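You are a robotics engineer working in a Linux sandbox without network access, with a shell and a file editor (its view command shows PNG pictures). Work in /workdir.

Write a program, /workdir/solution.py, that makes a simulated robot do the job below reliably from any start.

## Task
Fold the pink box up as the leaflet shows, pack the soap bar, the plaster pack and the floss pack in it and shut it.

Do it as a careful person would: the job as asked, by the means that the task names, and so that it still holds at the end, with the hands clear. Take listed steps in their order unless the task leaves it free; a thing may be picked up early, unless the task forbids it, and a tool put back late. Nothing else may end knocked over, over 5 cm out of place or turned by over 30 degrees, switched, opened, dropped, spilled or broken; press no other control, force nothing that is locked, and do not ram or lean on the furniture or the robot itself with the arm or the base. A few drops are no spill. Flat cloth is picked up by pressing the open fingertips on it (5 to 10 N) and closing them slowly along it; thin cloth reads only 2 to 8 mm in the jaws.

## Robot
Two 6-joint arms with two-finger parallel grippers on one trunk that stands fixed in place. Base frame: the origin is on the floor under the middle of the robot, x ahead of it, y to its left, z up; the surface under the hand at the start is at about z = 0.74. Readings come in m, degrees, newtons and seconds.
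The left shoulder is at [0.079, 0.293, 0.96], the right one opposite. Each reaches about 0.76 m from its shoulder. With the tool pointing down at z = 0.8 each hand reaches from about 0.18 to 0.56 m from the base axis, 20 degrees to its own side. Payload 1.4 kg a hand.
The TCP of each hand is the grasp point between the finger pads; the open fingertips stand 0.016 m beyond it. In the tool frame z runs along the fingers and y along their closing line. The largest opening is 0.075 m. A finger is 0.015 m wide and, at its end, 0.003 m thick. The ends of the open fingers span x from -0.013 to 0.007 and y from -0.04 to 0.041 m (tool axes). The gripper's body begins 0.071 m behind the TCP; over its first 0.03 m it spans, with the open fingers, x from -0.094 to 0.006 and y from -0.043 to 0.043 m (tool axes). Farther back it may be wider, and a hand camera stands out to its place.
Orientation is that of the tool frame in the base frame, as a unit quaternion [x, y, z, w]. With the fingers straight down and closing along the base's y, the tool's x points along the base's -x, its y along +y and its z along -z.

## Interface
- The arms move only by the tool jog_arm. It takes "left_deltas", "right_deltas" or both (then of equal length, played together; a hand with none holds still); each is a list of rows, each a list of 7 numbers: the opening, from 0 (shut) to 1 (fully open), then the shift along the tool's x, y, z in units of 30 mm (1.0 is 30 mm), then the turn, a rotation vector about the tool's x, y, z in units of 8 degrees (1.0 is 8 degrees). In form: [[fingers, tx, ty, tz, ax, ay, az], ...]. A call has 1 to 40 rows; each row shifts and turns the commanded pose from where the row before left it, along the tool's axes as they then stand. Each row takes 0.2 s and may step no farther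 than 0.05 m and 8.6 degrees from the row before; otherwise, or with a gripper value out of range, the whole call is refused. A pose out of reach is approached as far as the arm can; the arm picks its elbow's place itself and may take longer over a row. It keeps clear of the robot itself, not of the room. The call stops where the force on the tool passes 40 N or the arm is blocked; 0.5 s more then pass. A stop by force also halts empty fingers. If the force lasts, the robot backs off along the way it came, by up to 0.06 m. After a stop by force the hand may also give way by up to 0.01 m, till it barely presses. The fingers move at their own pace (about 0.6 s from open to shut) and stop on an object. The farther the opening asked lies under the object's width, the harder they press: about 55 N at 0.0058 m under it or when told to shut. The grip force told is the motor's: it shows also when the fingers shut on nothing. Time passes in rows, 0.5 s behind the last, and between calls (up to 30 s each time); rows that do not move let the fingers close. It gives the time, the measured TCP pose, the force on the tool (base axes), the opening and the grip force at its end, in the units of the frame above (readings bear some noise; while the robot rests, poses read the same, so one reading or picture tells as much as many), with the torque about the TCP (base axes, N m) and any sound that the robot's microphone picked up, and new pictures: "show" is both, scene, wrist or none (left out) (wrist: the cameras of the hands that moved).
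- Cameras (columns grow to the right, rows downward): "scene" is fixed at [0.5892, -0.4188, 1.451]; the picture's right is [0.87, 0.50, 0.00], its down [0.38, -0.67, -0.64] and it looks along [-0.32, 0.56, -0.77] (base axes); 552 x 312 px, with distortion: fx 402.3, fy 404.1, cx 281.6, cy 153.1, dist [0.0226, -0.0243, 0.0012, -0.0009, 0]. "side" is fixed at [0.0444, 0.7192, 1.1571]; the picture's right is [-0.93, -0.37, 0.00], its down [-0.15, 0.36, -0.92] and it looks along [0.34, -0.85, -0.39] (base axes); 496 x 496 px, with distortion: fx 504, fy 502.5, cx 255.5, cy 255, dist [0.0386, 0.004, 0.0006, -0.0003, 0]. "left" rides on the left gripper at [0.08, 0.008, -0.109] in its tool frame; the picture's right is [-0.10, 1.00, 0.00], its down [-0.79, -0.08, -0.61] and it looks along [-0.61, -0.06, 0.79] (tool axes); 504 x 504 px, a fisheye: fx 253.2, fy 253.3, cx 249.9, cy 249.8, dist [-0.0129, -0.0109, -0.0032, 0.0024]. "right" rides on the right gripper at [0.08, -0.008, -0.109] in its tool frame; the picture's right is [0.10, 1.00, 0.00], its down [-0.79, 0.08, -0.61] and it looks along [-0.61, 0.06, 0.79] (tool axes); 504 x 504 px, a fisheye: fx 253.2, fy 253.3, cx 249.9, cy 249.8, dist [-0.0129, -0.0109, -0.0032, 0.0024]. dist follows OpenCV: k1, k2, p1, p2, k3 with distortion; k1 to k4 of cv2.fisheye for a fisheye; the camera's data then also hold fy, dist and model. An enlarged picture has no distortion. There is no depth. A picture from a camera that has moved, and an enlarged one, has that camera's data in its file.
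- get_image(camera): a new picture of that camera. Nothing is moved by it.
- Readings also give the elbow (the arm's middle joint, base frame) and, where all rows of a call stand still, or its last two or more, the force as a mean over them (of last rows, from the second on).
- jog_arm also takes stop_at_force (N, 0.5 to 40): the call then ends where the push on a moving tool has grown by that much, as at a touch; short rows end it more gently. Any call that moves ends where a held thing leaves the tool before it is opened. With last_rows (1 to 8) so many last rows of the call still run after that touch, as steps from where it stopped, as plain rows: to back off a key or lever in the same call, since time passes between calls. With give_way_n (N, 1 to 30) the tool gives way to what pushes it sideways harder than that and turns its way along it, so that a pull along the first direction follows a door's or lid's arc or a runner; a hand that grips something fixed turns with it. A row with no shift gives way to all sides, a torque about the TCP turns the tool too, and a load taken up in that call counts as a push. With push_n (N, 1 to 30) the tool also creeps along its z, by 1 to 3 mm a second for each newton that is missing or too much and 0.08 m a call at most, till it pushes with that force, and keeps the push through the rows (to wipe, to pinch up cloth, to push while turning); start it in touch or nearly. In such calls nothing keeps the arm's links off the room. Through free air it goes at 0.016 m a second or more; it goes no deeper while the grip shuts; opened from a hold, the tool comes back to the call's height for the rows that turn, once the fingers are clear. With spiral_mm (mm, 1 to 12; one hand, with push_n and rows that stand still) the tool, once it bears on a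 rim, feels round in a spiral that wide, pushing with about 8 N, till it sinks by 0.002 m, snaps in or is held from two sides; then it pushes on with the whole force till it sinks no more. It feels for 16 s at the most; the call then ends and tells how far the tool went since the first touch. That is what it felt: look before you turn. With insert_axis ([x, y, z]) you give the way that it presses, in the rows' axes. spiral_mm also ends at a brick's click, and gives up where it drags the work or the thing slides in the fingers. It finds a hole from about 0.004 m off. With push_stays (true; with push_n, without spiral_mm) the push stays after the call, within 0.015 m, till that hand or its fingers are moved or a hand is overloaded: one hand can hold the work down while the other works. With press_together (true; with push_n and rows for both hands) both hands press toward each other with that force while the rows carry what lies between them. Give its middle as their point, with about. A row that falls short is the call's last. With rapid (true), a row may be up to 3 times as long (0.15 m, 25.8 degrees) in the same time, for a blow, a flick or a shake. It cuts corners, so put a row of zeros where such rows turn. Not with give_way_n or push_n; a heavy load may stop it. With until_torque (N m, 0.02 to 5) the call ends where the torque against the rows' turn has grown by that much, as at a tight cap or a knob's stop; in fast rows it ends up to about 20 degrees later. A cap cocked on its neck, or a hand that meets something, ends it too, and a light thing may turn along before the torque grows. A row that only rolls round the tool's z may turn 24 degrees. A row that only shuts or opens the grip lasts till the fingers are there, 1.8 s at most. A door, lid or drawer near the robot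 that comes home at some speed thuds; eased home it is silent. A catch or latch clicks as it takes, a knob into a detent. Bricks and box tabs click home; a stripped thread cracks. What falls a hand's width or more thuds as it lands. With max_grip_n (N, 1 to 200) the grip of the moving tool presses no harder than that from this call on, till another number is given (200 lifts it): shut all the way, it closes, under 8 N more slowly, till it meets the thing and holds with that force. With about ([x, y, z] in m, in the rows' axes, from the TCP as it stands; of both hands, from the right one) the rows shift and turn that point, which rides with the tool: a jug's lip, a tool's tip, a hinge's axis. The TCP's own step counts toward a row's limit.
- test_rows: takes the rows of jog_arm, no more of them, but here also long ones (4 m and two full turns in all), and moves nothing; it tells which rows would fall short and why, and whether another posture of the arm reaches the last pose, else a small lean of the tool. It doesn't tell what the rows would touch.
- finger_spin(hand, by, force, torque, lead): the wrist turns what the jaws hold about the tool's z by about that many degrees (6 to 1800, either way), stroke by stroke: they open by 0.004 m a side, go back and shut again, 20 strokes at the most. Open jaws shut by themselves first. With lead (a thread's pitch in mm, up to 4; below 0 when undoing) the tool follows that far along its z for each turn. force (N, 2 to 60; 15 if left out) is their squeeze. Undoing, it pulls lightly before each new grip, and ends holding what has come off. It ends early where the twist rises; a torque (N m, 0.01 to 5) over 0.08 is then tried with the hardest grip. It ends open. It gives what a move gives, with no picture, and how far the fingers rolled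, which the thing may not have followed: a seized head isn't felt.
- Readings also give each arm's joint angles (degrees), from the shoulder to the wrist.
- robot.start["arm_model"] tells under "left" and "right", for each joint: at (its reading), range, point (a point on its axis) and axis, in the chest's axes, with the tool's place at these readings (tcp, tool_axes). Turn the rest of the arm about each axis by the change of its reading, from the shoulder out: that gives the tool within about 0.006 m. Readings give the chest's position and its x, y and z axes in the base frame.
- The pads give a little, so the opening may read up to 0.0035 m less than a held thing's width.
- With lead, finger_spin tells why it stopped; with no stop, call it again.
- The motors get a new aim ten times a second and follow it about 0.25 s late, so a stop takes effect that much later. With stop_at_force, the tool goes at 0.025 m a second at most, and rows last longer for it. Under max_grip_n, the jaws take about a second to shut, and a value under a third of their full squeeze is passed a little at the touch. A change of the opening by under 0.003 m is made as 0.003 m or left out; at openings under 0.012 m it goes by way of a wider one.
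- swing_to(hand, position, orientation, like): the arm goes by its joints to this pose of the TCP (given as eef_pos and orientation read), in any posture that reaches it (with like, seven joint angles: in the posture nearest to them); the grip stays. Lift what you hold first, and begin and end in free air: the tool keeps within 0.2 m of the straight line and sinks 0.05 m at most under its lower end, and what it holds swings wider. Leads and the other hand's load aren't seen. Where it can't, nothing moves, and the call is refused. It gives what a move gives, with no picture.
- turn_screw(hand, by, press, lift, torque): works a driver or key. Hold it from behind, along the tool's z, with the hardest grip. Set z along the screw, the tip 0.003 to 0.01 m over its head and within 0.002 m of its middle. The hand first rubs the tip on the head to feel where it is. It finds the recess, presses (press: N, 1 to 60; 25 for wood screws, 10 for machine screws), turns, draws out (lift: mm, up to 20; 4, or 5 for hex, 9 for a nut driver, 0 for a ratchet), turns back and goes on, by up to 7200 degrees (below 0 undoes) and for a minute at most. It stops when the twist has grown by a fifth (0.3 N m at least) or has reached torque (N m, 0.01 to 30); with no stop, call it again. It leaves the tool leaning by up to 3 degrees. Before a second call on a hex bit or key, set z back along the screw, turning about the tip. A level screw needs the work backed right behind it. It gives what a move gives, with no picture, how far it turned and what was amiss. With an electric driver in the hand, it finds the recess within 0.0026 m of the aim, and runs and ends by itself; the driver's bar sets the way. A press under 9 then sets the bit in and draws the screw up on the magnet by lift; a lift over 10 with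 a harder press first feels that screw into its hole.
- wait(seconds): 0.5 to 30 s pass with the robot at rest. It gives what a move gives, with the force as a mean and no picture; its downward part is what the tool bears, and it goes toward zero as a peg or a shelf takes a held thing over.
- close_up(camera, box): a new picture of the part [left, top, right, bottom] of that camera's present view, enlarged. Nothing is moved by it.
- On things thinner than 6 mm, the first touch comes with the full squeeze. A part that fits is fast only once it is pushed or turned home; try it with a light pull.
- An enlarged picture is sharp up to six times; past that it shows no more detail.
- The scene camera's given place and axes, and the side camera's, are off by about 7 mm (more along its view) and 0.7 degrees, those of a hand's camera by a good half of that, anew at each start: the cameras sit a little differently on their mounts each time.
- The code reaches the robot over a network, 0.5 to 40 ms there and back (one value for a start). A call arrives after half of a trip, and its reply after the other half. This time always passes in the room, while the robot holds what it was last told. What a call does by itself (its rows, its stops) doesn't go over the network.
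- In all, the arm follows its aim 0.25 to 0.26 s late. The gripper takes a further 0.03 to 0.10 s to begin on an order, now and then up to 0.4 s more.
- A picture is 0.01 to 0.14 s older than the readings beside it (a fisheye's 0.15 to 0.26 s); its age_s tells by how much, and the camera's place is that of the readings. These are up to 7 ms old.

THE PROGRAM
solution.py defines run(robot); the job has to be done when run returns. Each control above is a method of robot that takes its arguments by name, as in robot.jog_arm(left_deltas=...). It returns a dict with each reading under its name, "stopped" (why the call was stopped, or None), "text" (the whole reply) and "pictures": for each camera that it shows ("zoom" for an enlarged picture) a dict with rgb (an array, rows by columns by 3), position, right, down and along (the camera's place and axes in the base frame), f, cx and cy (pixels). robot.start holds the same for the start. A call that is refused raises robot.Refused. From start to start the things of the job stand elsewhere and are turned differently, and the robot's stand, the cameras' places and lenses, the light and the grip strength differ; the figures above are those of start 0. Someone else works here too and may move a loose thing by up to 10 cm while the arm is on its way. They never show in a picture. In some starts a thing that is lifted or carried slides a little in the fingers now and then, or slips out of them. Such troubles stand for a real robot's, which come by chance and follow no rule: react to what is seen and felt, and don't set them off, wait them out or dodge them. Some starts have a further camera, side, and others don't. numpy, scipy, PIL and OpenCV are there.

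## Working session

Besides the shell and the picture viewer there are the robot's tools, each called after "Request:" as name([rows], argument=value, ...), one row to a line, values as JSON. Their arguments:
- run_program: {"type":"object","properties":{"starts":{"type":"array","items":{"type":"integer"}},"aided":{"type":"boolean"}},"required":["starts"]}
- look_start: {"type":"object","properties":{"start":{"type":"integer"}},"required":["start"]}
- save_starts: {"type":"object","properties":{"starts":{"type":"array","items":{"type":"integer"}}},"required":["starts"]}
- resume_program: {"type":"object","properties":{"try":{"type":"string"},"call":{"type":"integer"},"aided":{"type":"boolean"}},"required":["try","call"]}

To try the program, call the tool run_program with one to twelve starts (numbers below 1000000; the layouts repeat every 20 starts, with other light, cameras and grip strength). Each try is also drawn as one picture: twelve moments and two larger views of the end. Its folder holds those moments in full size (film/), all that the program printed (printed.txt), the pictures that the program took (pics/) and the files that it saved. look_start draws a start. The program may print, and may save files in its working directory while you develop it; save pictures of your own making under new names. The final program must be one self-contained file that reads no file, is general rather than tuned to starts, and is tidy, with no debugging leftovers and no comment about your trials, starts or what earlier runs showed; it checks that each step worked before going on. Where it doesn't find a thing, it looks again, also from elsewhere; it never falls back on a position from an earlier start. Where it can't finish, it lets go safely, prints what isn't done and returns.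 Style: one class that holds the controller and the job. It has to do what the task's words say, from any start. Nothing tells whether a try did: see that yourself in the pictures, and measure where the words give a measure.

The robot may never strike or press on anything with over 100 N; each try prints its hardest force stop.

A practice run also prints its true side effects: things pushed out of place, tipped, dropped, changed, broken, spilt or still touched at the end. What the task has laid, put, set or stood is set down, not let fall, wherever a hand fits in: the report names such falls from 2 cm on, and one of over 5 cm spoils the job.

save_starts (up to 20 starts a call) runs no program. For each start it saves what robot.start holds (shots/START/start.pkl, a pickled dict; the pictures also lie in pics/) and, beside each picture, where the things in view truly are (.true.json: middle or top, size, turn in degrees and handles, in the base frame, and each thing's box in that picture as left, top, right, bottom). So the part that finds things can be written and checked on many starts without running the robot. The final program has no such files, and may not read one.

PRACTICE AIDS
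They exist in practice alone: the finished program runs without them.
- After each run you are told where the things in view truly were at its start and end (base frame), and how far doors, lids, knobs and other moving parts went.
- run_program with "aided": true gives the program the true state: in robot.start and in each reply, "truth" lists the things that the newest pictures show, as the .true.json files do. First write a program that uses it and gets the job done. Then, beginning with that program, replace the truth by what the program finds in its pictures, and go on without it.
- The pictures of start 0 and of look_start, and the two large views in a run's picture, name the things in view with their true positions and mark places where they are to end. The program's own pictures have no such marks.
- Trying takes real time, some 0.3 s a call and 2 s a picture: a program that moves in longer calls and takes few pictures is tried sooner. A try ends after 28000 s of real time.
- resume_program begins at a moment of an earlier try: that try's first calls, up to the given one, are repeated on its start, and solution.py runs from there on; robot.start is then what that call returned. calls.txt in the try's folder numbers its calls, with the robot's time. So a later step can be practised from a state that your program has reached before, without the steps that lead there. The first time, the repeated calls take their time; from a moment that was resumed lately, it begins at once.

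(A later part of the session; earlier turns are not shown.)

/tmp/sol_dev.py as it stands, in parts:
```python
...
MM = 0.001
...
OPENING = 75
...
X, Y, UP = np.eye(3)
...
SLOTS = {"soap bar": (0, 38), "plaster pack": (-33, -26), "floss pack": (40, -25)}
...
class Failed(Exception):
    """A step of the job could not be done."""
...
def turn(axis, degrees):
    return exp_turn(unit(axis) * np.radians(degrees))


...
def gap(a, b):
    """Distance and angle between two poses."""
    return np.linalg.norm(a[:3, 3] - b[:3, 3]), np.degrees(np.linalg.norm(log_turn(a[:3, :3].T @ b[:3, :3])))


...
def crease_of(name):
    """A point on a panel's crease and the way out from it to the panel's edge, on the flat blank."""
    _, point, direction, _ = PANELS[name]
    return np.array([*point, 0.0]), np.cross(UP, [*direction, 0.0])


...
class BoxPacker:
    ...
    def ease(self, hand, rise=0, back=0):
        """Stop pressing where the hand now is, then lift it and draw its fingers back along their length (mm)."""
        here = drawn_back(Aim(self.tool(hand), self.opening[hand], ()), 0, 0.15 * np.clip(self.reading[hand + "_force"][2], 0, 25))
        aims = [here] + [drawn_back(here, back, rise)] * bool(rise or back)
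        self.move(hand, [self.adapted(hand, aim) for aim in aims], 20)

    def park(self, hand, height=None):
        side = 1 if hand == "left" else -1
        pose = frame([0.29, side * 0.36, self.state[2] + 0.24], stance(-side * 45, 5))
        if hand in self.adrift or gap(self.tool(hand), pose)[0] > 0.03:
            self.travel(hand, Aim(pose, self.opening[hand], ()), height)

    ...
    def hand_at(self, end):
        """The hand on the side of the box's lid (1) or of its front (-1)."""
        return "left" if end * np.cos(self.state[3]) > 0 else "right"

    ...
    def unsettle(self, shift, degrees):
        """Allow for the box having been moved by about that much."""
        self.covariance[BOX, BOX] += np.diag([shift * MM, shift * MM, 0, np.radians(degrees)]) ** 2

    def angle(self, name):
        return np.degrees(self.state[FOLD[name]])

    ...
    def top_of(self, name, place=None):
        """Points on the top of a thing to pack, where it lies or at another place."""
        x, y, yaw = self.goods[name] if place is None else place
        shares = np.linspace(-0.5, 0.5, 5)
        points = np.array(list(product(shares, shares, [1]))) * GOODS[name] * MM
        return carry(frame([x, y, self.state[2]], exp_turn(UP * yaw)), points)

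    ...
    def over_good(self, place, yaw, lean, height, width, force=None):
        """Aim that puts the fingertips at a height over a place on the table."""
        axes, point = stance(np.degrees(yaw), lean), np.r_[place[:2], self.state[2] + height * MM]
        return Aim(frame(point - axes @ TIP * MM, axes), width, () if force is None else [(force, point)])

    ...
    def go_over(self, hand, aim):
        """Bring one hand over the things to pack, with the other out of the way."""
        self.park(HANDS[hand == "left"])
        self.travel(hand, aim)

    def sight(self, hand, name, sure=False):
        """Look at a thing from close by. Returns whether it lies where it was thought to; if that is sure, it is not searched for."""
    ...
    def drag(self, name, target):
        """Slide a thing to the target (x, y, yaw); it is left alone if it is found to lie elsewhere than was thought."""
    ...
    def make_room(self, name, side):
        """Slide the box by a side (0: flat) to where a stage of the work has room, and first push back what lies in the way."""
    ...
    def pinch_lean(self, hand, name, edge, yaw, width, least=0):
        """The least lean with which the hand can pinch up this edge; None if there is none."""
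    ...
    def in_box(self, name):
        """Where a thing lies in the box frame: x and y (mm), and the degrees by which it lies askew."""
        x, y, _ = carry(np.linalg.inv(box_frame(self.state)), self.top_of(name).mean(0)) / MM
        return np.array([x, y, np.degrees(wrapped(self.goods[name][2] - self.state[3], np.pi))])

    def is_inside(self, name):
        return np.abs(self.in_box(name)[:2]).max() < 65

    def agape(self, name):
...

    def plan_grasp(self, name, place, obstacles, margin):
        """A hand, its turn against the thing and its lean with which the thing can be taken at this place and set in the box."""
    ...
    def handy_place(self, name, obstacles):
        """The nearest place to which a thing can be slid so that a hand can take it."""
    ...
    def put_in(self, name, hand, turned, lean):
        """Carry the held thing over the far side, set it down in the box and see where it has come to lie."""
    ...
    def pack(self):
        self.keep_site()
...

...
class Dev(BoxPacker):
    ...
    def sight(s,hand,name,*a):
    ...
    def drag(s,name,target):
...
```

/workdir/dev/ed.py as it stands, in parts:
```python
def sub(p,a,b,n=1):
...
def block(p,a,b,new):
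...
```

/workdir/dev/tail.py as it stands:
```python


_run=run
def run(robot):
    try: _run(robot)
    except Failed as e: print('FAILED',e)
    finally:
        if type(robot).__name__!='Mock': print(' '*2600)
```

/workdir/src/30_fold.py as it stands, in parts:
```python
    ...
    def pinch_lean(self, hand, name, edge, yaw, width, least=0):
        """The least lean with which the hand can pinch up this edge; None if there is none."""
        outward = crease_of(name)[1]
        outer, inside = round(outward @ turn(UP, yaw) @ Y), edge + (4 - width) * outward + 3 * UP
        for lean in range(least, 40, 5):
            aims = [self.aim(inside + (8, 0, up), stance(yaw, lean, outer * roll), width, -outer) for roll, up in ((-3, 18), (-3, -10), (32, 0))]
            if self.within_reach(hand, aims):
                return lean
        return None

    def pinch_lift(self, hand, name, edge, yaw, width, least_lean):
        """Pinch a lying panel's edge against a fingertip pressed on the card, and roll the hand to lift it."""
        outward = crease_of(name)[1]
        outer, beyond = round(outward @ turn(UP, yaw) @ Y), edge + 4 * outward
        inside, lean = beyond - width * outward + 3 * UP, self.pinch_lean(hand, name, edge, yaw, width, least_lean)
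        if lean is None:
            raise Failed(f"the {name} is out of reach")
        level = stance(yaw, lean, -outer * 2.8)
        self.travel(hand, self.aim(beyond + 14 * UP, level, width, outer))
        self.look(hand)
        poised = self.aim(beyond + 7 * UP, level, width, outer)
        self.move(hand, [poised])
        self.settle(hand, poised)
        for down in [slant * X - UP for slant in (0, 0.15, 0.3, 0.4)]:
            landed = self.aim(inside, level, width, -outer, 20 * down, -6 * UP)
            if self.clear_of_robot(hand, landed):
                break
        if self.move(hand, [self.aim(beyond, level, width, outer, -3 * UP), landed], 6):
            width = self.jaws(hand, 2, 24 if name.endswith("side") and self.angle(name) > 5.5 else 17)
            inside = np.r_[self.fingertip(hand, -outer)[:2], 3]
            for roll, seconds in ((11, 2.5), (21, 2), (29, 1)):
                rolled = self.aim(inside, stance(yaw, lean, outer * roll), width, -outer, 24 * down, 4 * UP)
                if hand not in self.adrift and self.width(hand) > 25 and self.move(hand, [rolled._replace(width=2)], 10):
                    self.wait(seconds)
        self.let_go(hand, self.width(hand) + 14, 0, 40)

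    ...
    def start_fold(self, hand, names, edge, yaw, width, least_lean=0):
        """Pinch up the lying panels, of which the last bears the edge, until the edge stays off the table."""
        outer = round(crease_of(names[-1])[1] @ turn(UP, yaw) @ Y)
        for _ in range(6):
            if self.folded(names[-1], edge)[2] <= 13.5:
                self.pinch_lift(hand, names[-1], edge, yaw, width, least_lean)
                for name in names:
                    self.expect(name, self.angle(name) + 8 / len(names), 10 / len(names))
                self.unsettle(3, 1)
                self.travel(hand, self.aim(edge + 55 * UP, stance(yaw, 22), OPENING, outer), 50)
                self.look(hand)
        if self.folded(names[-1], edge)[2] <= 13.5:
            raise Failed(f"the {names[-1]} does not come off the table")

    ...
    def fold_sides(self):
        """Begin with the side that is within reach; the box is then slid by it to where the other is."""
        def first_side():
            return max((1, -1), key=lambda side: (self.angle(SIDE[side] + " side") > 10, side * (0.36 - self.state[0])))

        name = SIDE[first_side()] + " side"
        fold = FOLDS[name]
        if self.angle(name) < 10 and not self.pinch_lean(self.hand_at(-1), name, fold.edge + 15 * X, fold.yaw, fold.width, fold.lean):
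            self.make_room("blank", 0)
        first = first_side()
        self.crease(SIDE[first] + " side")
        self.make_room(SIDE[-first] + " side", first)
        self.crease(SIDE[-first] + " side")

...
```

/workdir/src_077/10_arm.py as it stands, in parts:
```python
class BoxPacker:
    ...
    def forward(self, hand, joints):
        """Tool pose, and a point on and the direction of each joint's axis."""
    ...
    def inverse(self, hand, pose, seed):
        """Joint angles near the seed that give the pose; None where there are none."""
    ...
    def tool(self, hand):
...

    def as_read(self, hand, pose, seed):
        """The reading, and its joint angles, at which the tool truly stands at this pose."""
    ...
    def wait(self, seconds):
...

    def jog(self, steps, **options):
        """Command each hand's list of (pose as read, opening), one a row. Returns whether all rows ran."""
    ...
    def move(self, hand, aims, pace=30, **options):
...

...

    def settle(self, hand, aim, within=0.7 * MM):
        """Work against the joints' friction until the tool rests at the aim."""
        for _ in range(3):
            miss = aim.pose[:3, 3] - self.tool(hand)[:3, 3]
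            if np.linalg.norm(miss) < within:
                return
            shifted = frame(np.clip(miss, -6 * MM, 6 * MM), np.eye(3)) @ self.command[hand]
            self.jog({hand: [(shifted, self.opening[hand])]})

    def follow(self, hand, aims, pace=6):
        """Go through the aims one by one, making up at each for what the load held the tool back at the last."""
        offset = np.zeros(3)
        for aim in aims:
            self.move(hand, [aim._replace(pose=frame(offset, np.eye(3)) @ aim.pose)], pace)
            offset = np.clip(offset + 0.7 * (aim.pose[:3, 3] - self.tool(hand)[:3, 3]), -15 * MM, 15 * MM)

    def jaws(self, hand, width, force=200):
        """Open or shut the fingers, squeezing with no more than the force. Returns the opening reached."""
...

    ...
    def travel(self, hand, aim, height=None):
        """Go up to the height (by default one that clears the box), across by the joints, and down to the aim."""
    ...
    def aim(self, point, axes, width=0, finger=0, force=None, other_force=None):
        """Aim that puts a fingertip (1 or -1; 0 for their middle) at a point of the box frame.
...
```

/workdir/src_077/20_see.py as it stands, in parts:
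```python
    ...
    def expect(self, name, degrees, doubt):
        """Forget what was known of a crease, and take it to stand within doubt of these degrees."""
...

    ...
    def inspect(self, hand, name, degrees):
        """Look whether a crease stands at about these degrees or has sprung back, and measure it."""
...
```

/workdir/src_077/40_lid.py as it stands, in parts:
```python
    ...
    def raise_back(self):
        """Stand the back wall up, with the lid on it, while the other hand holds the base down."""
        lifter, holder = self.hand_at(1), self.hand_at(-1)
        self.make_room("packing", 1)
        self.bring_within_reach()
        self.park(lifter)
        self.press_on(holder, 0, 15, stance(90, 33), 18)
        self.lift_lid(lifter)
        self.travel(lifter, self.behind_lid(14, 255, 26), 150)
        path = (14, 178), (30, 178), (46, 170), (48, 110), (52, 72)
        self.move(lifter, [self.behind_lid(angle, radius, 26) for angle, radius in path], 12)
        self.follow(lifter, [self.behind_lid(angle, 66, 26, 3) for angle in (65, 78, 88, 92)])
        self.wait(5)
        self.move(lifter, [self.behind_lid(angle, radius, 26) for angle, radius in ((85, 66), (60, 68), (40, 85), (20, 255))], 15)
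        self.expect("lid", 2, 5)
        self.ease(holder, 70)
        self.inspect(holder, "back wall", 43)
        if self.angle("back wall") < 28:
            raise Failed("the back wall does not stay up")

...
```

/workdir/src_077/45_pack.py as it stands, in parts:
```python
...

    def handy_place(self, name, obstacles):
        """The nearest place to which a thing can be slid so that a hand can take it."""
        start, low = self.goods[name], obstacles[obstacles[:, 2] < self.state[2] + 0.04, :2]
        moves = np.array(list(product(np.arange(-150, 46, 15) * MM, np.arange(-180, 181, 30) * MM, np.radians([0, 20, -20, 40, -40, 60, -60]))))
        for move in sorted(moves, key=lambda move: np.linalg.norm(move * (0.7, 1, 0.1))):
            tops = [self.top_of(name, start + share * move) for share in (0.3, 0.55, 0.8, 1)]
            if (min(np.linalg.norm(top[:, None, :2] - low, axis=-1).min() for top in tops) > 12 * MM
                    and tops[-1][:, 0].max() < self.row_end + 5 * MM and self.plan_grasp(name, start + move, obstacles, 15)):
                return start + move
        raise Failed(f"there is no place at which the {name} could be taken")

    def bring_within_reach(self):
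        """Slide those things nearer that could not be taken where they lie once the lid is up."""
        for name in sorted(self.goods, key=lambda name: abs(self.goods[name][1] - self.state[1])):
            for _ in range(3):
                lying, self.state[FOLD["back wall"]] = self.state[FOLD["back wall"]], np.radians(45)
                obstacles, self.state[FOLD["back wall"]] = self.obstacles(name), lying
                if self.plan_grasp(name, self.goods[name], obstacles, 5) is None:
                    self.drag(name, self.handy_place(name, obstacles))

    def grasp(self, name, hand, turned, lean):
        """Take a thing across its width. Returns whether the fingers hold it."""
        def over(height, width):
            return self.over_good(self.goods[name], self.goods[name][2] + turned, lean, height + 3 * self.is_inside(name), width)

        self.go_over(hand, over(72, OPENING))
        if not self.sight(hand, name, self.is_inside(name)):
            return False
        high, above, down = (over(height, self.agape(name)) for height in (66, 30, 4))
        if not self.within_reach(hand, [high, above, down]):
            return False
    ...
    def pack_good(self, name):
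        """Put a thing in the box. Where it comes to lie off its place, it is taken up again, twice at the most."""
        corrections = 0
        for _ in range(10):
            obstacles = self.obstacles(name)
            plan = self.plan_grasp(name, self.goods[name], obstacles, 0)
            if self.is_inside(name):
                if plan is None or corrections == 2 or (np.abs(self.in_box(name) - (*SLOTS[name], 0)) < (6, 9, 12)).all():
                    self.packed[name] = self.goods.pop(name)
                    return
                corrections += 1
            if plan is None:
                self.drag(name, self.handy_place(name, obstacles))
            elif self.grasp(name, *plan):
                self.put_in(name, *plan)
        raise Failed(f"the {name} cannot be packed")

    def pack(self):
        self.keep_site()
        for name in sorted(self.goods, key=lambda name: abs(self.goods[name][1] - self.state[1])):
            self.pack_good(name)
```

```bash
cd /workdir; cat > /tmp/e1.py <<'EOF'
exec(open('dev/ed.py').read())
# A
sub(O, '''        outward = crease_of(name)[1]
        outer, beyond = round(outward @ turn(UP, yaw) @ Y), edge + 4 * outward
''', '''        hinge, outward = crease_of(name)
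        width, squeeze = (61, 24) if name.endswith("side") and self.angle(name) > 5.5 else (width, 17)
        outer, beyond, tight = round(outward @ turn(UP, yaw) @ Y), edge + 4 * outward, (edge - hinge) @ outward - 12
''')
sub(O, '''self.jaws(hand, 2, 24 if name.endswith("side") and self.angle(name) > 5.5 else 17)''', '''self.jaws(hand, tight, squeeze)''')
sub(O, '''self.width(hand) > 25 and self.move(hand, [rolled._replace(width=2)], 10):
                    self.wait(seconds)
''', '''self.width(hand) > tight + 3 and self.move(hand, [rolled._replace(width=tight)], 10):
                    self.wait(seconds)
        if hand in self.adrift:
            self.opening[hand] = min(self.width(hand), OPENING)
''')
sub(O, '''                self.unsettle(3, 1)
                self.travel(hand, self.aim(edge + 55''', '''                self.unsettle(8, 3)
                self.travel(hand, self.aim(edge + 55''')
# B
block(A, '''    def settle(self''', '''    def follow(self''', '''    def settle(self, hand, aim, within=0.7 * MM):
        """Work against the joints' friction until the tool rests at the aim."""
        for _ in range(3):
            joints, (miss, tilt) = self.joints[hand], gap(aim.pose, self.tool(hand))
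            wanted, commanded = self.as_read(hand, aim.pose, joints)[1], self.inverse(hand, self.command[hand], joints)
            if miss < within or wanted is None or commanded is None:
                return
            step = (wanted - joints) / max(1, miss / (6 * MM), tilt / 4)
            self.jog({hand: [(self.forward(hand, commanded + step)[0], self.opening[hand])]})

''')
EOF
python3 /tmp/e1.py; diff src/10_arm.py src_077/10_arm.py; cat dev/ed.py; cat /tmp/gd.py; cat /tmp/rr.py; cat mk20.sh; cat dev/m.py
```

```text
232,234c232,233
<             joints, (miss, tilt) = self.joints[hand], gap(aim.pose, self.tool(hand))
<             wanted, commanded = self.as_read(hand, aim.pose, joints)[1], self.inverse(hand, self.command[hand], joints)
<             if miss < within or wanted is None or commanded is None:
---
>             miss = aim.pose[:3, 3] - self.tool(hand)[:3, 3]
>             if np.linalg.norm(miss) < within:
236,237c235,236
<             step = (wanted - joints) / max(1, miss / (6 * MM), tilt / 4)
<             self.jog({hand: [(self.forward(hand, commanded + step)[0], self.opening[hand])]})
---
>             shifted = frame(np.clip(miss, -6 * MM, 6 * MM), np.eye(3)) @ self.command[hand]
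>             self.jog({hand: [(shifted, self.opening[hand])]})
def sub(p,a,b,n=1):
    s=open(p).read();assert s.count(a)>=1,(p,a);assert n is None or s.count(a)==n,(p,a,s.count(a));open(p,'w').write(s.replace(a,b))
def block(p,a,b,new):
    s=open(p).read();i=s.index(a);j=s.index(b,i) if b else len(s);open(p,'w').write(s[:i]+new+s[j:])
H,A,S,F,O,L,P,J=['/workdir/src/'+n for n in '00_head.py 10_arm.py 20_see.py 25_find.py 30_fold.py 40_lid.py 45_pack.py 50_job.py'.split()]
import pickle,glob,sys,numpy as np
sys.path.insert(0,'/workdir')
from solution import *
np.set_printoptions(precision=0,suppress=True,linewidth=220)
for run in sorted(sum([glob.glob('runs/%s_*'%a) for a in sys.argv[1:]],[])):
    J=[];f=open('%s/jogs.pkl'%run,'rb')
    while True:
        try:J.append(pickle.load(f))
        except EOFError:break
    cur=[];k=0
    for d in J:
        if d['who']=='grasp':cur.append(d)
        else:
            if len(cur)>=2 and k<4:
                k+=1;h=list(cur[0]['steps'])[0];o='';
                for c in cur:
                    R=c['steps'][h]
                    if len(R)>1:tg=R[-1][0];o+=' |'
                    e=np.array(c['reading'][h+'_eef_pos'])-tg[:3,3];o+=' %+.0f/%+.0f'%(e@tg[:3,1]*1000,e[2]*1000)
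                print(run[-11:],cur[0]['n'],'el%.0f'%cur[0]['reading'][h+'_joint angles'][3],o)
            cur=[]
import pickle,sys,numpy as np
sys.path.insert(0,'/workdir')
from solution import *
np.set_printoptions(precision=0,suppress=True,linewidth=220)
LAY=[(.306,-.026,0),(.300,.032,161),(.304,-.175,6),(.285,.048,-9),(.481,-.008,10),(.329,-.015,7),(.288,.081,23),(.272,.03,17),(.388,.067,-7),(.413,-.05,0),(.356,-.039,28),(.471,.019,14),(.296,-.041,-4),(.444,-.187,15),(.302,-.099,-3),(.427,-.083,4),(.351,.019,18),(.322,-.004,10),(.352,.038,6),(.319,.059,11)]
class R:pass
for n,(x,y,yaw) in enumerate(LAY):
    r=R();r.start=pickle.load(open('shots/%d/start.pkl'%n,'rb'));s=BoxPacker(r)
    s.state[:5]=x,y,.74,np.radians(yaw),np.sign(np.cos(np.radians(yaw)))
    name=('far' if x<.36 else 'near')+' side';f=FOLDS[name];p,h=s.hand_at(-1),s.hand_at(1)
    lean=s.pinch_lean(p,name,np.array(f.edge),f.yaw,f.width,f.lean);l0=s.pinch_lean(p,name,np.array(f.edge),f.yaw,f.width)
    qh=s.reach(h,s.aim((*f.hold,3),stance(*f.axes)).pose)
    qs=[s.reach(p,s.aim(np.array(f.edge)+(0,0,z),stance(f.yaw,l),70).pose) for z,l in((3,l0 or 0),(55,22),(120,22))]
    print(n,name,lean,l0,bool(s.pinch_lean(p,name,f.edge+15*X,f.yaw,f.width,f.lean)),'holder %.0f'%s.joint_room(h,qh),np.degrees(qh) if qh is not None else None,'pusher',[round(s.joint_room(p,q)) for q in qs],np.degrees(qs[0]) if qs[0] is not None else None)
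print(np.array(s.model['left']['range'])[JOINTS].T)
#!/bin/bash
cd /workdir; ./mk.sh dev/m.py && (python3 mock.py $1 0 1 2 3 4 5 6 7 8 9 > /tmp/m1.txt 2>&1 & python3 mock.py $1 10 11 12 13 14 15 16 17 18 19 > /tmp/m2.txt 2>&1; wait); cat /tmp/m1.txt /tmp/m2.txt | sed 's/  near:.*//' | grep -v '^FAILED\|^$' | tr -d '\n' | sed 's/start /\n/g; s/  */ /g' | cut -c1-330
def run(robot):
    s=fresh(robot);s.box_from_truth();T=robot.T
    s.goods={g:np.r_[T[g]['centre'][:2],np.radians(T[g]['yaw'])] for g in GOODS};s.row_end=max(s.top_of(g)[:,0].max() for g in GOODS)
    s.table_edge=round((T['soap bar']['centre'][0]-.35)*20)/20
    def sight(h,n,*a):
        T[n]['centre'][:2]=s.goods[n][:2];T[n]['yaw']=np.degrees(s.goods[n][2]);return True
    s.sight=sight
    for nm in('shift_box','drag','drag_blank'):
        def w(*a,f=getattr(s,nm),nm=nm):
            print(' %s %s(%.0f %.0f %.0f)'%(nm[0].upper(),str(a[0])[:2],*(a[-1]*[1000,1000,57.3])),end='');return f(*a)
        setattr(s,nm,w)
    f0=s.folded;s.folded=lambda n,p:f0(n,p)+[0,0,20*(s.angle(n)>2)]
    wd=s.width;s.width=lambda h:48 if s.opening[h]==0 and s.packing else max(wd(h),1)
    s.packing=False
    def step(f,*a):
        try:f(*a)
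        except Failed as e:
            import traceback;print('   FAILED',e,[x.name for x in traceback.extract_tb(e.__traceback__)][1:]);raise
    step(s.calibrate);step(s.fold_sides);step(s.fold_ears)
    s.wait=lambda t:setattr(s,'clicks',2)
    step(s.fold_front);step(s.fold_lid);step(s.raise_back);s.packing=True;step(s.pack);s.packing=False
    step(s.shut)
```

```bash
cd /workdir; cat mock.py; cat mk.sh; cat dev/full.py; cat dev/fresh.py
```

```text
import pickle,sys,json,glob,numpy as np
from scipy.spatial.transform import Rotation as Rot
from scipy.spatial import ConvexHull
from showtrue import truth
def prism(levels): return np.array([(x,y,z) for z,xs,ys in levels for x in xs for y in ys],float)
def parts(w,sg=1):
    h=w/2;P={}
    for s in(-1,1):
        def lv(z,x0,t,i=0): return (z,(x0,7),(s*(h+i),s*(h+t)))
        P['tip%d'%s]=prism([lv(16,-3,2.5),lv(-18,-33,8)]);P['mid%d'%s]=prism([lv(-18,-33,8),lv(-42,-62,19)]);P['root%d'%s]=prism([lv(-42,-62,19),lv(-54,-94,24),lv(-68,-94,24)])
    P['body']=prism([(z,(-94,6),(-43,43)) for z in(-62,-86)])
    P['motor']=np.array([(-44+31*np.cos(a),31*np.sin(a),z) for a in np.arange(8)*np.pi/4+np.pi/8 for z in(-86,-190)])
    P['stalk']=prism([(z,(-15,80),(sg*8-5,sg*8+5)) for z in(-114,-125)])
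    P['cam']=prism([(z,(73,104),(sg*8-13,sg*8+13)) for z in(-103,-135)])
    return P
_c={}
def solid(P):
    H=ConvexHull(P);E={tuple(sorted((s[i],s[(i+1)%3]))) for s in H.simplices for i in range(3)}
    pts=np.concatenate([np.linspace(P[a],P[b],max(2,int(np.linalg.norm(P[a]-P[b])/8))) for a,b in E])
    return pts,np.unique(H.equations.round(4),axis=0)
def hand(w,sg):
    k=(round(w),sg)
    if k not in _c:_c[k]={n:solid(P) for n,P in parts(round(w),sg).items()}
    return _c[k]
def sd(eq,p): return (p@eq[:,:3].T+eq[:,3]).max(1).min()
class Mock:
    class Refused(Exception): pass
    def __init__(s,n,check=True):
        s.start=pickle.load(open(f'/workdir/shots/{n}/start.pkl','rb'));s.T=truth(n);s.start['truth']=list(s.T.values());s.r=dict(s.start);s.t=0;s.tag='';s.check=check;s.worst={};s.trace=[]
    def bind(s,job): s.job=job;s.P={h:job.command[h] for h in('left','right')};s.q={h:job.read_joints(h) for h in s.P};s.w={h:job.opening[h] for h in s.P}
    def note(s,k,d,lim):
        k=(s.tag,k[0]),k[1]
        if d<lim and d<s.worst.get(k[0],(99,))[0]:s.worst[k[0]]=(d,k[1],s.t)
    def collide(s,moved):
        import solution as S
        G={}
        for h in s.P:
            T=s.job.true_tool(h,s.q[h]).copy();T[:3,3]*=1000;_,pt,ax=s.job.forward(h,s.q[h]);pt=pt*1000
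            balls=[(pt[4]+28*ax[4],42),(pt[3],45)]+[(p,35) for p in np.linspace(pt[2],pt[3],7)]
            G[h]=(T,np.linalg.inv(T),hand(s.w[h],1 if h=='left' else -1),balls)
        W={h:{n:S.carry(G[h][0],v[0]) for n,v in G[h][2].items()} for h in G}
        for a,b in(('left','right'),('right','left')):
            allp=S.carry(G[a][1],np.concatenate(list(W[b].values())))
            for n,(p,eq) in G[a][2].items():
                s.note(('hands',a+n),sd(eq,allp),30)
                for c,r in G[b][3]:s.note(('hands',a+n+'-arm'),np.linalg.norm(W[a][n]-c,axis=1).min()-r,30)
            for c,r in G[a][3]:
                for c2,r2 in G[b][3]:s.note(('hands','arms'),np.linalg.norm(c-c2)-r-r2,30)
        poses,_=S.panel_poses(s.job.state)
        for h in moved:
            for n,p in W[h].items():
                s.note(('plate',h+n),np.maximum.reduce([p[:,0]-170,np.abs(p[:,1])-450,800-p[:,2],p[:,2]-853]).min(),8)
                if not n.startswith('tip'):s.note(('table',h+n),p[:,2].min()-740,8)
                for k,t in s.T.items():
                    if 'size' in t and not k.startswith('pink box') and 'centre' in t:
                        l=np.abs((p-np.array(t['centre'])*1000)@S.turn(S.UP,t['yaw']))-np.array(t['size'])*500
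                        s.note((k,h+n),l.max(1).min(),3)
            for k,T in poses.items():
                if k not in _c:
                    o=S.outline(k);g=np.stack(np.meshgrid(*[np.linspace(o[:,i].min(),o[:,i].max(),14) for i in(0,1)],[0]),-1).reshape(-1,3);_c[k]=g[S.on_panel(k,g,1e-4)]
                p=S.carry(G[h][1],S.carry(T,_c[k])*1000)
                for n,(_,eq) in G[h][2].items():
                    if not n.startswith('tip'):s.note((k,h+n),sd(eq,p)-1.5,2)
    def report(s):
        for (tag,k),(d,n,t) in s.worst.items():print('  near: t=%.0f %s: %s / %s %.0f'%(t,tag,k,n,d))
    def jog_arm(s,left_deltas=None,right_deltas=None,**k):
        import solution as S
        r=dict(s.r);r['pictures']={};D={h:v for h,v in(('left',left_deltas),('right',right_deltas)) if v}
        for i in range(len(next(iter(D.values())))):
            for h in D:
                w=D[h][i]
                assert np.linalg.norm(w[1:4])*.03<=0.05 and np.linalg.norm(w[4:])*8<=8.6 and 0<=w[0]<=1,w
                s.P[h]=s.P[h]@S.nudge(np.r_[np.array(w[1:4])*.03,np.radians(w[4:])*8]);q=s.job.inverse(h,s.P[h],s.q[h])
                if s.job.joint_room(h,q)<0: print('MOCK: limit',s.tag,h,s.P[h][:3,3]*1000,None if q is None else np.degrees(q))
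                if q is not None:s.q[h]=q
                if not(k.get('max_grip_n',200)<200 or s.__dict__.get('hold'+h)):s.w[h]=w[0]*75
                if 'max_grip_n' in k:
                    s.__dict__['hold'+h]=k['max_grip_n']<200
                    s.w[h]=s.w[h]-8 if k['max_grip_n']<200 else w[0]*75
                r[h+'_width']=s.w[h]/1000
            s.t+=.2
            if s.check:s.collide(D)
        for h in D:r[h+'_eef_pos']=s.P[h][:3,3].tolist();r[h+'_orientation']=Rot.from_matrix(s.P[h][:3,:3]).as_quat().tolist();r[h+'_joint angles']=np.insert(np.degrees(s.q[h]),2,0).tolist()
        s.t+=.5;r['time']=s.t;r['stopped']=None;s.r=r;return r
    def swing_to(s,hand,position,orientation,like):
        import solution as S
        h=hand;s.P[h]=S.frame(position,Rot.from_quat(orientation).as_matrix());s.q[h]=np.radians(like)[S.JOINTS];r=dict(s.r)
        r[h+'_eef_pos']=position;r[h+'_orientation']=orientation;r[h+'_joint angles']=like;s.r=r;return r
    def wait(s,seconds): s.t+=seconds;return s.r
    def get_image(s,camera):
        p=dict(s.start['pictures'][camera]);p['rgb']=p['rgb']*0+100;return {'pictures':{camera:p},'text':'','stopped':None}
    def close_up(s,camera,box): return {'pictures':{'zoom':s.get_image(camera)['pictures'][camera]}}
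def job(n,cls='Dev'):
    import solution as S
    return S.fresh(Mock(n),getattr(S,cls))
if __name__=='__main__':
    import solution as S
    S.COMPLIANCE=S.COMPLIANCE*0
    for a in sys.argv[1:]:
        if a=='-':continue
        m=Mock(int(a),'-' not in sys.argv);print('start',a);S.run(m);m.report();print('  mock time %.0f'%m.t)
#!/bin/bash
cd /workdir
if [ -n "$1" ]; then cat src/*.py dev/harness.py "$@" dev/tail.py > solution.py; else cat src/*.py > solution.py; fi
python3 -c "import solution"
def go(s,after=None,until=None):
    L=[x[1:] for x in s.steps()];names=[s.TAGS[f.__name__] for f,_ in L]
    for n,f in list(zip(names,L))[names.index(after)+1 if after else 0:]:
        if not s.attempt(*f,s.tries):print('NOT DONE',n);return
        if n==until:break
    print('DONE')
def auto(robot,*paths):
    for p in paths:
        d=pickle.load(open('/workdir/runs/%s/ck_%s.pkl'%tuple(p.split(':')),'rb'))
        if abs(d['reading']['time']-robot.start['time'])<3 and np.abs(np.subtract(d['reading']['left_eef_pos'],robot.start['left_eef_pos'])).max()<.003:return resume(robot,p)
    raise SystemExit('no checkpoint %s'%robot.start['time'])
def run(robot):
    s=fresh(robot);s.truth(robot.start);go(s)
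```

```bash
cd /workdir; cat > /tmp/e2.py <<'EOF'
exec(open('dev/ed.py').read())
# C
sub(P, '''    def handy_place(self, name, obstacles):
        """The nearest place to which a thing can be slid so that a hand can take it."""''', '''    def handy_place(self, name, obstacles, limit):
        """The nearest place, short of the limit in x, to which a thing can be slid so that a hand can take it."""''')
sub(P, '''tops[-1][:, 0].max() < self.row_end + 5 * MM and''', '''tops[-1][:, 0].max() < limit - MM and''')
sub(P, '''                    self.drag(name, self.handy_place(name, obstacles))

    def grasp(self, name, hand, turned, lean):
        """Take a thing across its width. Returns whether the fingers hold it."""
        def over(height, width):
            return self.over_good(self.goods[name], self.goods[name][2] + turned, lean, height + 3 * self.is_inside(name), width)

        self.go_over(hand, over(72, OPENING))
        if not self.sight(hand, name, self.is_inside(name)):
            return False
        high, above, down = (over(height, self.agape(name)) for height in (66, 30, 4))
''', '''                    self.drag(name, self.handy_place(name, obstacles, self.row_end + 6 * MM))

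    def over_grasp(self, name, turned, lean, height):
        place = self.goods[name]
        return self.over_good(place, place[2] + turned, lean, height + 3 * self.is_inside(name), self.agape(name))

    def hover(self, name, hand, turned, lean):
        """Bring the hand over a thing. Returns whether it still lies there."""
        self.go_over(hand, self.over_grasp(name, turned, lean, 72)._replace(width=OPENING))
        return self.sight(hand, name, self.is_inside(name))

    def grasp(self, name, hand, turned, lean):
        """Take a thing across its width. Returns whether the fingers hold it."""
        high, above, down = (self.over_grasp(name, turned, lean, height) for height in (66, 30, 4))
''')
block(P, '''        corrections = 0
''', '''    def pack(self)''', '''        corrections, limit = 0, self.row_end + 6 * MM
        for _ in range(10):
            obstacles, far_end = self.obstacles(name), self.top_of(name)[:, 0].max()
            plan = self.plan_grasp(name, self.goods[name], obstacles, 0) if far_end < limit else None
            if self.is_inside(name):
                if plan is None or corrections == 2 or (np.abs(self.in_box(name) - (*SLOTS[name], 0)) < (6, 9, 12)).all():
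                    self.packed[name] = self.goods.pop(name)
                    return
                corrections += 1
            if plan is None:
                self.drag(name, self.handy_place(name, obstacles, limit))
            elif self.hover(name, *plan):
                if self.grasp(name, *plan):
                    self.put_in(name, *plan)
                elif not self.is_inside(name):
                    limit = min(limit, max(far_end - 5 * MM, self.row_end - 30 * MM))
        raise Failed(f"the {name} cannot be packed")

''')
# E
sub(L, '''        self.expect("lid", 2, 5)
        self.ease(holder, 70)
        self.inspect(holder, "back wall", 43)
''', '''        self.expect("lid", 2, 5)
        self.ease(holder, 70)
        self.inspect(holder, "back wall", 43)
        self.park(lifter)
''')
# F
sub(O, '''        if self.angle(name) < 10 and not self.pinch_lean(self.hand_at(-1), name, fold.edge + 15 * X, fold.yaw, fold.width, fold.lean):
            self.make_room("blank", 0)
''', '''        leans = [self.pinch_lean(self.hand_at(-1), name, fold.edge + 15 * X, fold.yaw + more, fold.width, fold.lean) for more in (0, 10)]
        if self.angle(name) < fold.least and None in leans:
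            self.make_room("blank", 0)
''')
EOF
python3 /tmp/e2.py; ./mk.sh; sed -i 's/bool(s.pinch_lean(p,name,f.edge+15\*X,f.yaw,f.width,f.lean))/[s.pinch_lean(p,name,f.edge+15*X,f.yaw+m,f.width,f.lean) for m in (0,10)]/' /tmp/rr.py; python3 /tmp/rr.py; cat src/20_see.py | sed -n 1,201p
```

```text
0 far side 28 0 [28, 28] holder 50 [ 39.  30. 125.   2.  65. -46.] pusher [38, 48, 36] [ 35.  56.  74.  50.  90. -55.]
1 far side 28 0 [28, 28] holder 40 [ 45.  26. 135. -11.  76. -22.] pusher [34, 36, 24] [ 39.  59.  67.  54.  90. -70.]
2 far side 28 0 [28, 28] holder 73 [ 56.  45.  98.   7.  75. -24.] pusher [41, 31, 29] [ 19.  43.  98.  39.  90. -77.]
3 far side 28 0 [28, 28] holder 42 [ 29.  25. 133.   9.  59. -66.] pusher [35, 55, 43] [ 42.  59.  68.  53.  90. -39.]
4 near side 33 30 [None, None] holder 62 [ 27.  46.  96.  17.  64. -48.] pusher [49, 52, 41] [ 28.  33. 118.  19.  62. -69.]
5 far side 28 0 [28, 28] holder 49 [ 37.  30. 126.  -0.  67. -41.] pusher [29, 38, 26] [ 36.  65.  56.  59.  90. -61.]
6 far side 28 10 [28, 28] holder 21 [ 29.  15. 154. -16.  70. -33.] pusher [-90, 18, -90] None
7 far side 28 0 [28, 28] holder 26 [ 39.  18. 149. -16.  72. -29.] pusher [29, 39, 27] [ 46.  64.  57.  59.  90. -61.]
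8 near side 28 0 [28, 28] holder 43 [ 20.  34. 117.  20.  58. -75.] pusher [46, 58, 55] [ 63.  47.  91.  42.  90. -20.]
9 near side 28 0 [28, 28] holder 62 [ 35.  42. 103.  15.  64. -50.] pusher [54, 41, 48] [ 48.  31. 121.  28.  90. -42.]
10 far side 28 0 [28, None] holder 49 [ 42.  31. 126.  -8.  79. -17.] pusher [15, 12, -90] [ 37.  75.  35.  70.  90. -81.]
11 near side 38 None [None, None] holder 63 [ 25.  41. 105.  12.  65. -46.] pusher [50, 50, 40] [ 45.  42. 100.  38.  90. -59.]
12 far side 28 0 [28, 28] holder 52 [ 42.  32. 123.   4.  64. -47.] pusher [42, 52, 40] [ 33.  51.  84.  46.  90. -53.]
13 near side 28 0 [28, None] holder 50 [ 48.  59.  70.  20.  76. -23.] pusher [28, 12, 12] [ 15.  22. 136.  22.  90. -90.]
14 far side 28 0 [28, 28] holder 64 [ 48.  38. 111.   6.  67. -40.] pusher [46, 49, 37] [ 26.  47.  92.  42.  90. -61.]
15 near side 28 0 [28, 28] holder 64 [ 38.  46.  96.  15.  66. -43.] pusher [49, 40, 46] [ 40.  28. 126.  26.  90. -54.]
16 far side 28 10 [28, None] holder 44 [ 32.  28. 131.  -6.  70. -35.] pusher [-90, 13, -90] None
17 far side 28 0 [28, 28] holder 44 [ 37.  28. 131.  -4.  68. -38.] pusher [27, 37, 25] [ 38.  66.  53.  61.  90. -62.]
18 far side 28 5 [28, 28] holder 49 [ 27.  30. 126.   5.  63. -53.] pusher [-90, 30, 15] None
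19 far side 28 5 [28, 28] holder 36 [ 27.  23. 139.  -4.  65. -47.] pusher [4, 31, 17] [ 42.  80.  24.  73.  86. -59.]
[[-148.  -88.    2.  -88.    2. -118.]
 [ 173.  118.  175.   88.  178.  118.]]
    # ---------------------------------------------------------------- estimation

    def absorb(self, derivative, miss, noise):
        """Kalman update with measurements that miss their prediction by this much."""
        spread = derivative @ self.covariance @ derivative.T + np.diag(np.square(noise) * np.ones(len(miss)))
        gain = np.linalg.solve(spread, derivative @ self.covariance).T
        self.state += gain @ miss
        self.covariance -= gain @ spread @ gain.T

    def expect(self, name, degrees, doubt):
        """Forget what was known of a crease, and take it to stand within doubt of these degrees."""
        place = FOLD[name]
        self.state[place] = np.radians(degrees)
        self.covariance[place], self.covariance[:, place] = 0, 0
        self.covariance[place, place] = np.radians(doubt) ** 2

    def unsettle(self, shift, degrees):
        """Allow for the box having been moved by about that much."""
        self.covariance[BOX, BOX] += np.diag([shift * MM, shift * MM, 0, np.radians(degrees)]) ** 2

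    def angle(self, name):
        return np.degrees(self.state[FOLD[name]])

    def camera(self, name, picture):
        """A camera's true pose, and the derivative of its shift and turn by the state."""
        if name in FIXED:
            given, error = given_camera(picture), self.state[FIXED[name]]
            derivative = np.zeros((6, STATES))
            derivative[:, FIXED[name]] = np.eye(6)
            return frame(given[:3, 3] + error[:3], exp_turn(error[3:]) @ given[:3, :3]), derivative
        mount = self.mount[name] @ nudge(self.state[ARM[name]["mount"]])
        tool, derivative = self.true_tool(name, self.joints[name], about=mount[:3, 3])
        pose = tool @ mount
        derivative[:, ARM[name]["mount"]] = np.kron(np.eye(2), pose[:3, :3])
        return pose, derivative

    def find_fingertips(self, hand, picture):
        """Learn how the hand's camera sits on its mount from where it shows the open fingertips."""
        bright = picture["rgb"].max(-1).astype(np.float32)
        along, across = np.arange(-26, 16, 0.25), np.arange(-18, 18, 0.25)
        place = ARM[hand]["mount"]
        for side in (-1, 1):
            tip = np.array([4.5 * MM, side * (self.reading[hand + "_width"] / 2 + 1.2 * MM), 16.5 * MM])
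            mount = self.mount[hand] @ nudge(self.state[place])
            pixel = project(picture, mount, tip)
            ahead = unit(pixel - project(picture, mount, tip + np.array([0, side, -10]) * MM))
            aside = np.array([-ahead[1], ahead[0]])
            patch = sample(bright, pixel + along[:, None, None] * ahead + across[None, :, None] * aside)
            dark, light = np.percentile(patch, [4, 70])
            labels = cv2.connectedComponents((patch < (dark + light) / 2).astype(np.uint8))[1]
            if light < 1.6 * dark or not labels[0].any():
                continue
            finger = labels == np.bincount(labels[0][labels[0] > 0]).argmax()
            end = np.nonzero(finger.any(1))[0].max()
            near_end = finger[max(end - 12, 0):end - 4]
            if end < 20 or end > len(along) - 4 or near_end.sum(1).max() > 40:
                continue
            seen = pixel + along[end] * ahead + (near_end * across).sum() / near_end.sum() * aside
            derivative = np.zeros((2, STATES))
            derivative[:, place] = np.array([project(picture, mount @ nudge(1e-4 * e), tip) - pixel for e in np.eye(6)]).T / 1e-4
            self.absorb(derivative, seen - pixel, 0.5)

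    def visible_rims(self, shape, camera):
        """Sample points on the rims of the panels' faces that the camera sees."""
        poses, _ = panel_poses(shape)
        eye = camera[:3, 3]
        parts = []
        for index, (name, (points, normals, joined)) in enumerate(RIMS.items()):
            facing = np.sign(carry(np.linalg.inv(poses[name]), eye)[2])
            keep = joined == ""
            parts.append((np.full(keep.sum(), index), points[keep] + facing * CARD / 2 * UP, normals[keep]))
        owner, points, normals = (np.concatenate(column) for column in zip(*parts))
        stack = np.array(list(poses.values()))[owner]
        room = np.einsum("nij,nj->ni", stack[:, :3, :3], points) + stack[:, :3, 3]
        seen = np.ones(len(owner), bool)
        for index, name in enumerate(PANELS):
            back = np.linalg.inv(poses[name])
            local, origin = carry(back, room), carry(back, eye)
            behind = (local[:, 2] * np.sign(origin[2]) < -CARD) & (owner != index)
            share = local[:, 2] / (local[:, 2] - origin[2] + 1e-12)
            seen &= ~(behind & on_panel(name, local + share[:, None] * (origin - local), 1.5 * MM))
        return owner[seen], points[seen], normals[seen]

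    @staticmethod
    def rim_pixels(picture, camera, shape, owner, points):
        """Pixels of panel points and their derivative by the camera's pose and the box's shape."""
        poses, axes = panel_poses(shape)
        stack = np.array(list(poses.values()))[owner]
        room = np.einsum("nij,nj->ni", stack[:, :3, :3], points) + stack[:, :3, 3]
        pixels = project(picture, camera, room)
        by_point = np.stack([project(picture, camera, room + 1e-5 * e) - pixels for e in np.eye(3)], -1) / 1e-5
        motion = np.zeros((len(room), 3, 6 + SHAPE))
        motion[:, :, :3], motion[:, :, 6:9] = -np.eye(3), np.eye(3)
        for k, e in enumerate(np.eye(3)):
            motion[:, :, 3 + k] = -np.cross(e, room - camera[:3, 3])
        motion[:, :, 9] = np.cross(UP, room - shape[:3])
        for index, name in enumerate(PANELS):
            rows = owner == index
            while name != "base":
                motion[rows, :, 6 + FOLD[name]] = np.cross(axes[name][1], room[rows] - axes[name][0])
                name = PANELS[name][0]
        return pixels, by_point @ motion

    @staticmethod
    def match_rims(layers, pixels, normals, reach):
        """Offset along each normal of the step from pink card to something else; nan where none shows."""
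        offsets = np.arange(-reach - 4, reach + 4.01, 0.5)
        pinkness, light, redness = (sample(layer, pixels[:, None] + normals[:, None] * offsets[:, None]) for layer in layers)
        fits = (pinkness[:, :-16] > 0.07) & (pinkness[:, 16:] < 0.05) & (light[:, 16:] > 0.65 * light[:, :-16])
        step = np.nan_to_num(np.where(fits, redness[:, 6:-10] - redness[:, 10:-6], 0))
        rows, best = np.arange(len(step)), step.argmax(1)
        inside = np.clip(best, 1, step.shape[1] - 2)
        a, b, c = (step[rows, inside + k] for k in (-1, 0, 1))
        fine = np.clip(0.5 * (a - c) / np.minimum(a - 2 * b + c, -1e-6), -0.5, 0.5)
        return np.where((b > 8) & (best == inside), offsets[8:-8][inside] + 0.5 * fine, np.nan)

    def fit_picture(self, name, picture):
        """Fit the box's outline to a picture and update the state."""
        rgb = cv2.GaussianBlur(picture["rgb"].astype(np.float32), (0, 0), 0.7)
        redness = rgb[..., 0] - rgb[..., 1]
        layers = redness / (rgb[..., 0] + rgb[..., 1] + 20), rgb.mean(-1), redness
        start, derivative = self.camera(name, picture)
        link = np.vstack([derivative, np.eye(SHAPE, STATES)])
        prior = link @ self.covariance @ link.T + np.diag([0.0003 ** 2] * 3 + [0.001 ** 2] * 3 + [1e-10] * SHAPE)
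        firmness = np.linalg.inv(prior)
        change = np.zeros(6 + SHAPE)

        def shifted():
            return frame(start[:3, 3] + change[:3], exp_turn(change[3:6]) @ start[:3, :3]), self.state[:SHAPE] + change[6:]

        for reach in (30, 20, 12, 6, 4, 3):
            camera, shape = shifted()
            owner, points, outward = self.visible_rims(shape, camera)
            pixels, _ = self.rim_pixels(picture, camera, shape, owner, points)
            along = self.rim_pixels(picture, camera, shape, owner, points + MM * np.cross(UP, outward))[0] - pixels
            out = self.rim_pixels(picture, camera, shape, owner, points + MM * outward)[0] - pixels
            normals = np.c_[along[:, 1], -along[:, 0]] / (np.linalg.norm(along, axis=1)[:, None] + 1e-9)
            normals *= np.sign((normals * out).sum(1))[:, None]
            found = self.match_rims(layers, pixels, normals, reach)
            good = np.isfinite(found)
            if good.sum() < 20:
                return
            owner, points, normals, targets = owner[good], points[good], normals[good], (pixels + found[:, None] * normals)[good]
            for _ in range(4):
                pixels, slope = self.rim_pixels(picture, *shifted(), owner, points)
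                miss, slope = ((targets - pixels) * normals).sum(1), np.einsum("ni,nij->nj", normals, slope)
                width = max(0.7, reach / 5)
                weight = 1 / (1 + (miss / width) ** 2) / (1.5 * width) ** 2
                evidence = slope.T @ (slope * weight[:, None])
                change += np.linalg.solve(evidence + firmness, slope.T @ (weight * miss) - firmness @ change)
        gain = self.covariance @ link.T @ firmness
        self.state += gain @ change
        self.covariance -= gain @ (prior - np.linalg.inv(evidence + firmness)) @ gain.T
        self.covariance = (self.covariance + self.covariance.T) / 2

    def view(self, name):
        """A picture taken at rest, and the true pose of its camera."""
        self.wait(0.5)
        return self.placed(name, self.robot.get_image(camera=name)["pictures"][name])

    def placed(self, name, picture):
        return View(picture, self.camera(name, picture)[0])

    def fit_view(self, name, view):
        """Fit the box to a view. Returns the misfit that is left."""
        self.fit_picture(name, view.picture)
        return misfit(self.placed(name, view.picture), self.state).sum()

    def look(self, hand, view=None):
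        """Learn from a hand's camera how the box stands. Fails if it has been moved, so that the step begins anew."""
        view = view or self.view(hand)
        before = self.state.copy(), self.covariance.copy()
        miss = self.fit_view(hand, view)
        if miss > 0.04:
            fitted, self.state, self.covariance = (self.state, self.covariance), before[0].copy(), before[1].copy()
            self.search_box([view])
            if self.fit_view(hand, view) > 0.8 * miss:
                self.state, self.covariance = fitted if miss < 0.25 else before
            if miss >= 0.25 or np.linalg.norm(self.state[:2] - before[0][:2]) > 20 * MM:
                raise Failed("the box is not where it was")
        return self.placed(hand, view.picture)

    def choose_angles(self, names, views):
        """Take these creases to stand as they are believed to, unless other angles fit the views clearly better."""
        def cost(angles):
            for name, degrees in zip(names, angles):
                self.expect(name, degrees, 8)
            return np.mean([misfit(view, self.state).sum() for view in views]) + 0.006 * (angles != believed)

        believed = tuple(map(self.angle, names))
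        cost(min([believed, *product((0, 20, 40, 60, 80, 95), repeat=len(names))], key=cost))

    def inspect(self, hand, name, degrees):
        """Look whether a crease stands at about these degrees or has sprung back, and measure it."""
        view = self.view(hand)
        self.expect(name, degrees, 8)
        self.unsettle(2, 1)
        self.fit_picture(hand, view.picture)
        self.choose_angles([name], [self.placed(hand, view.picture)])
        self.unsettle(2, 1)
        self.look(hand, view)
```

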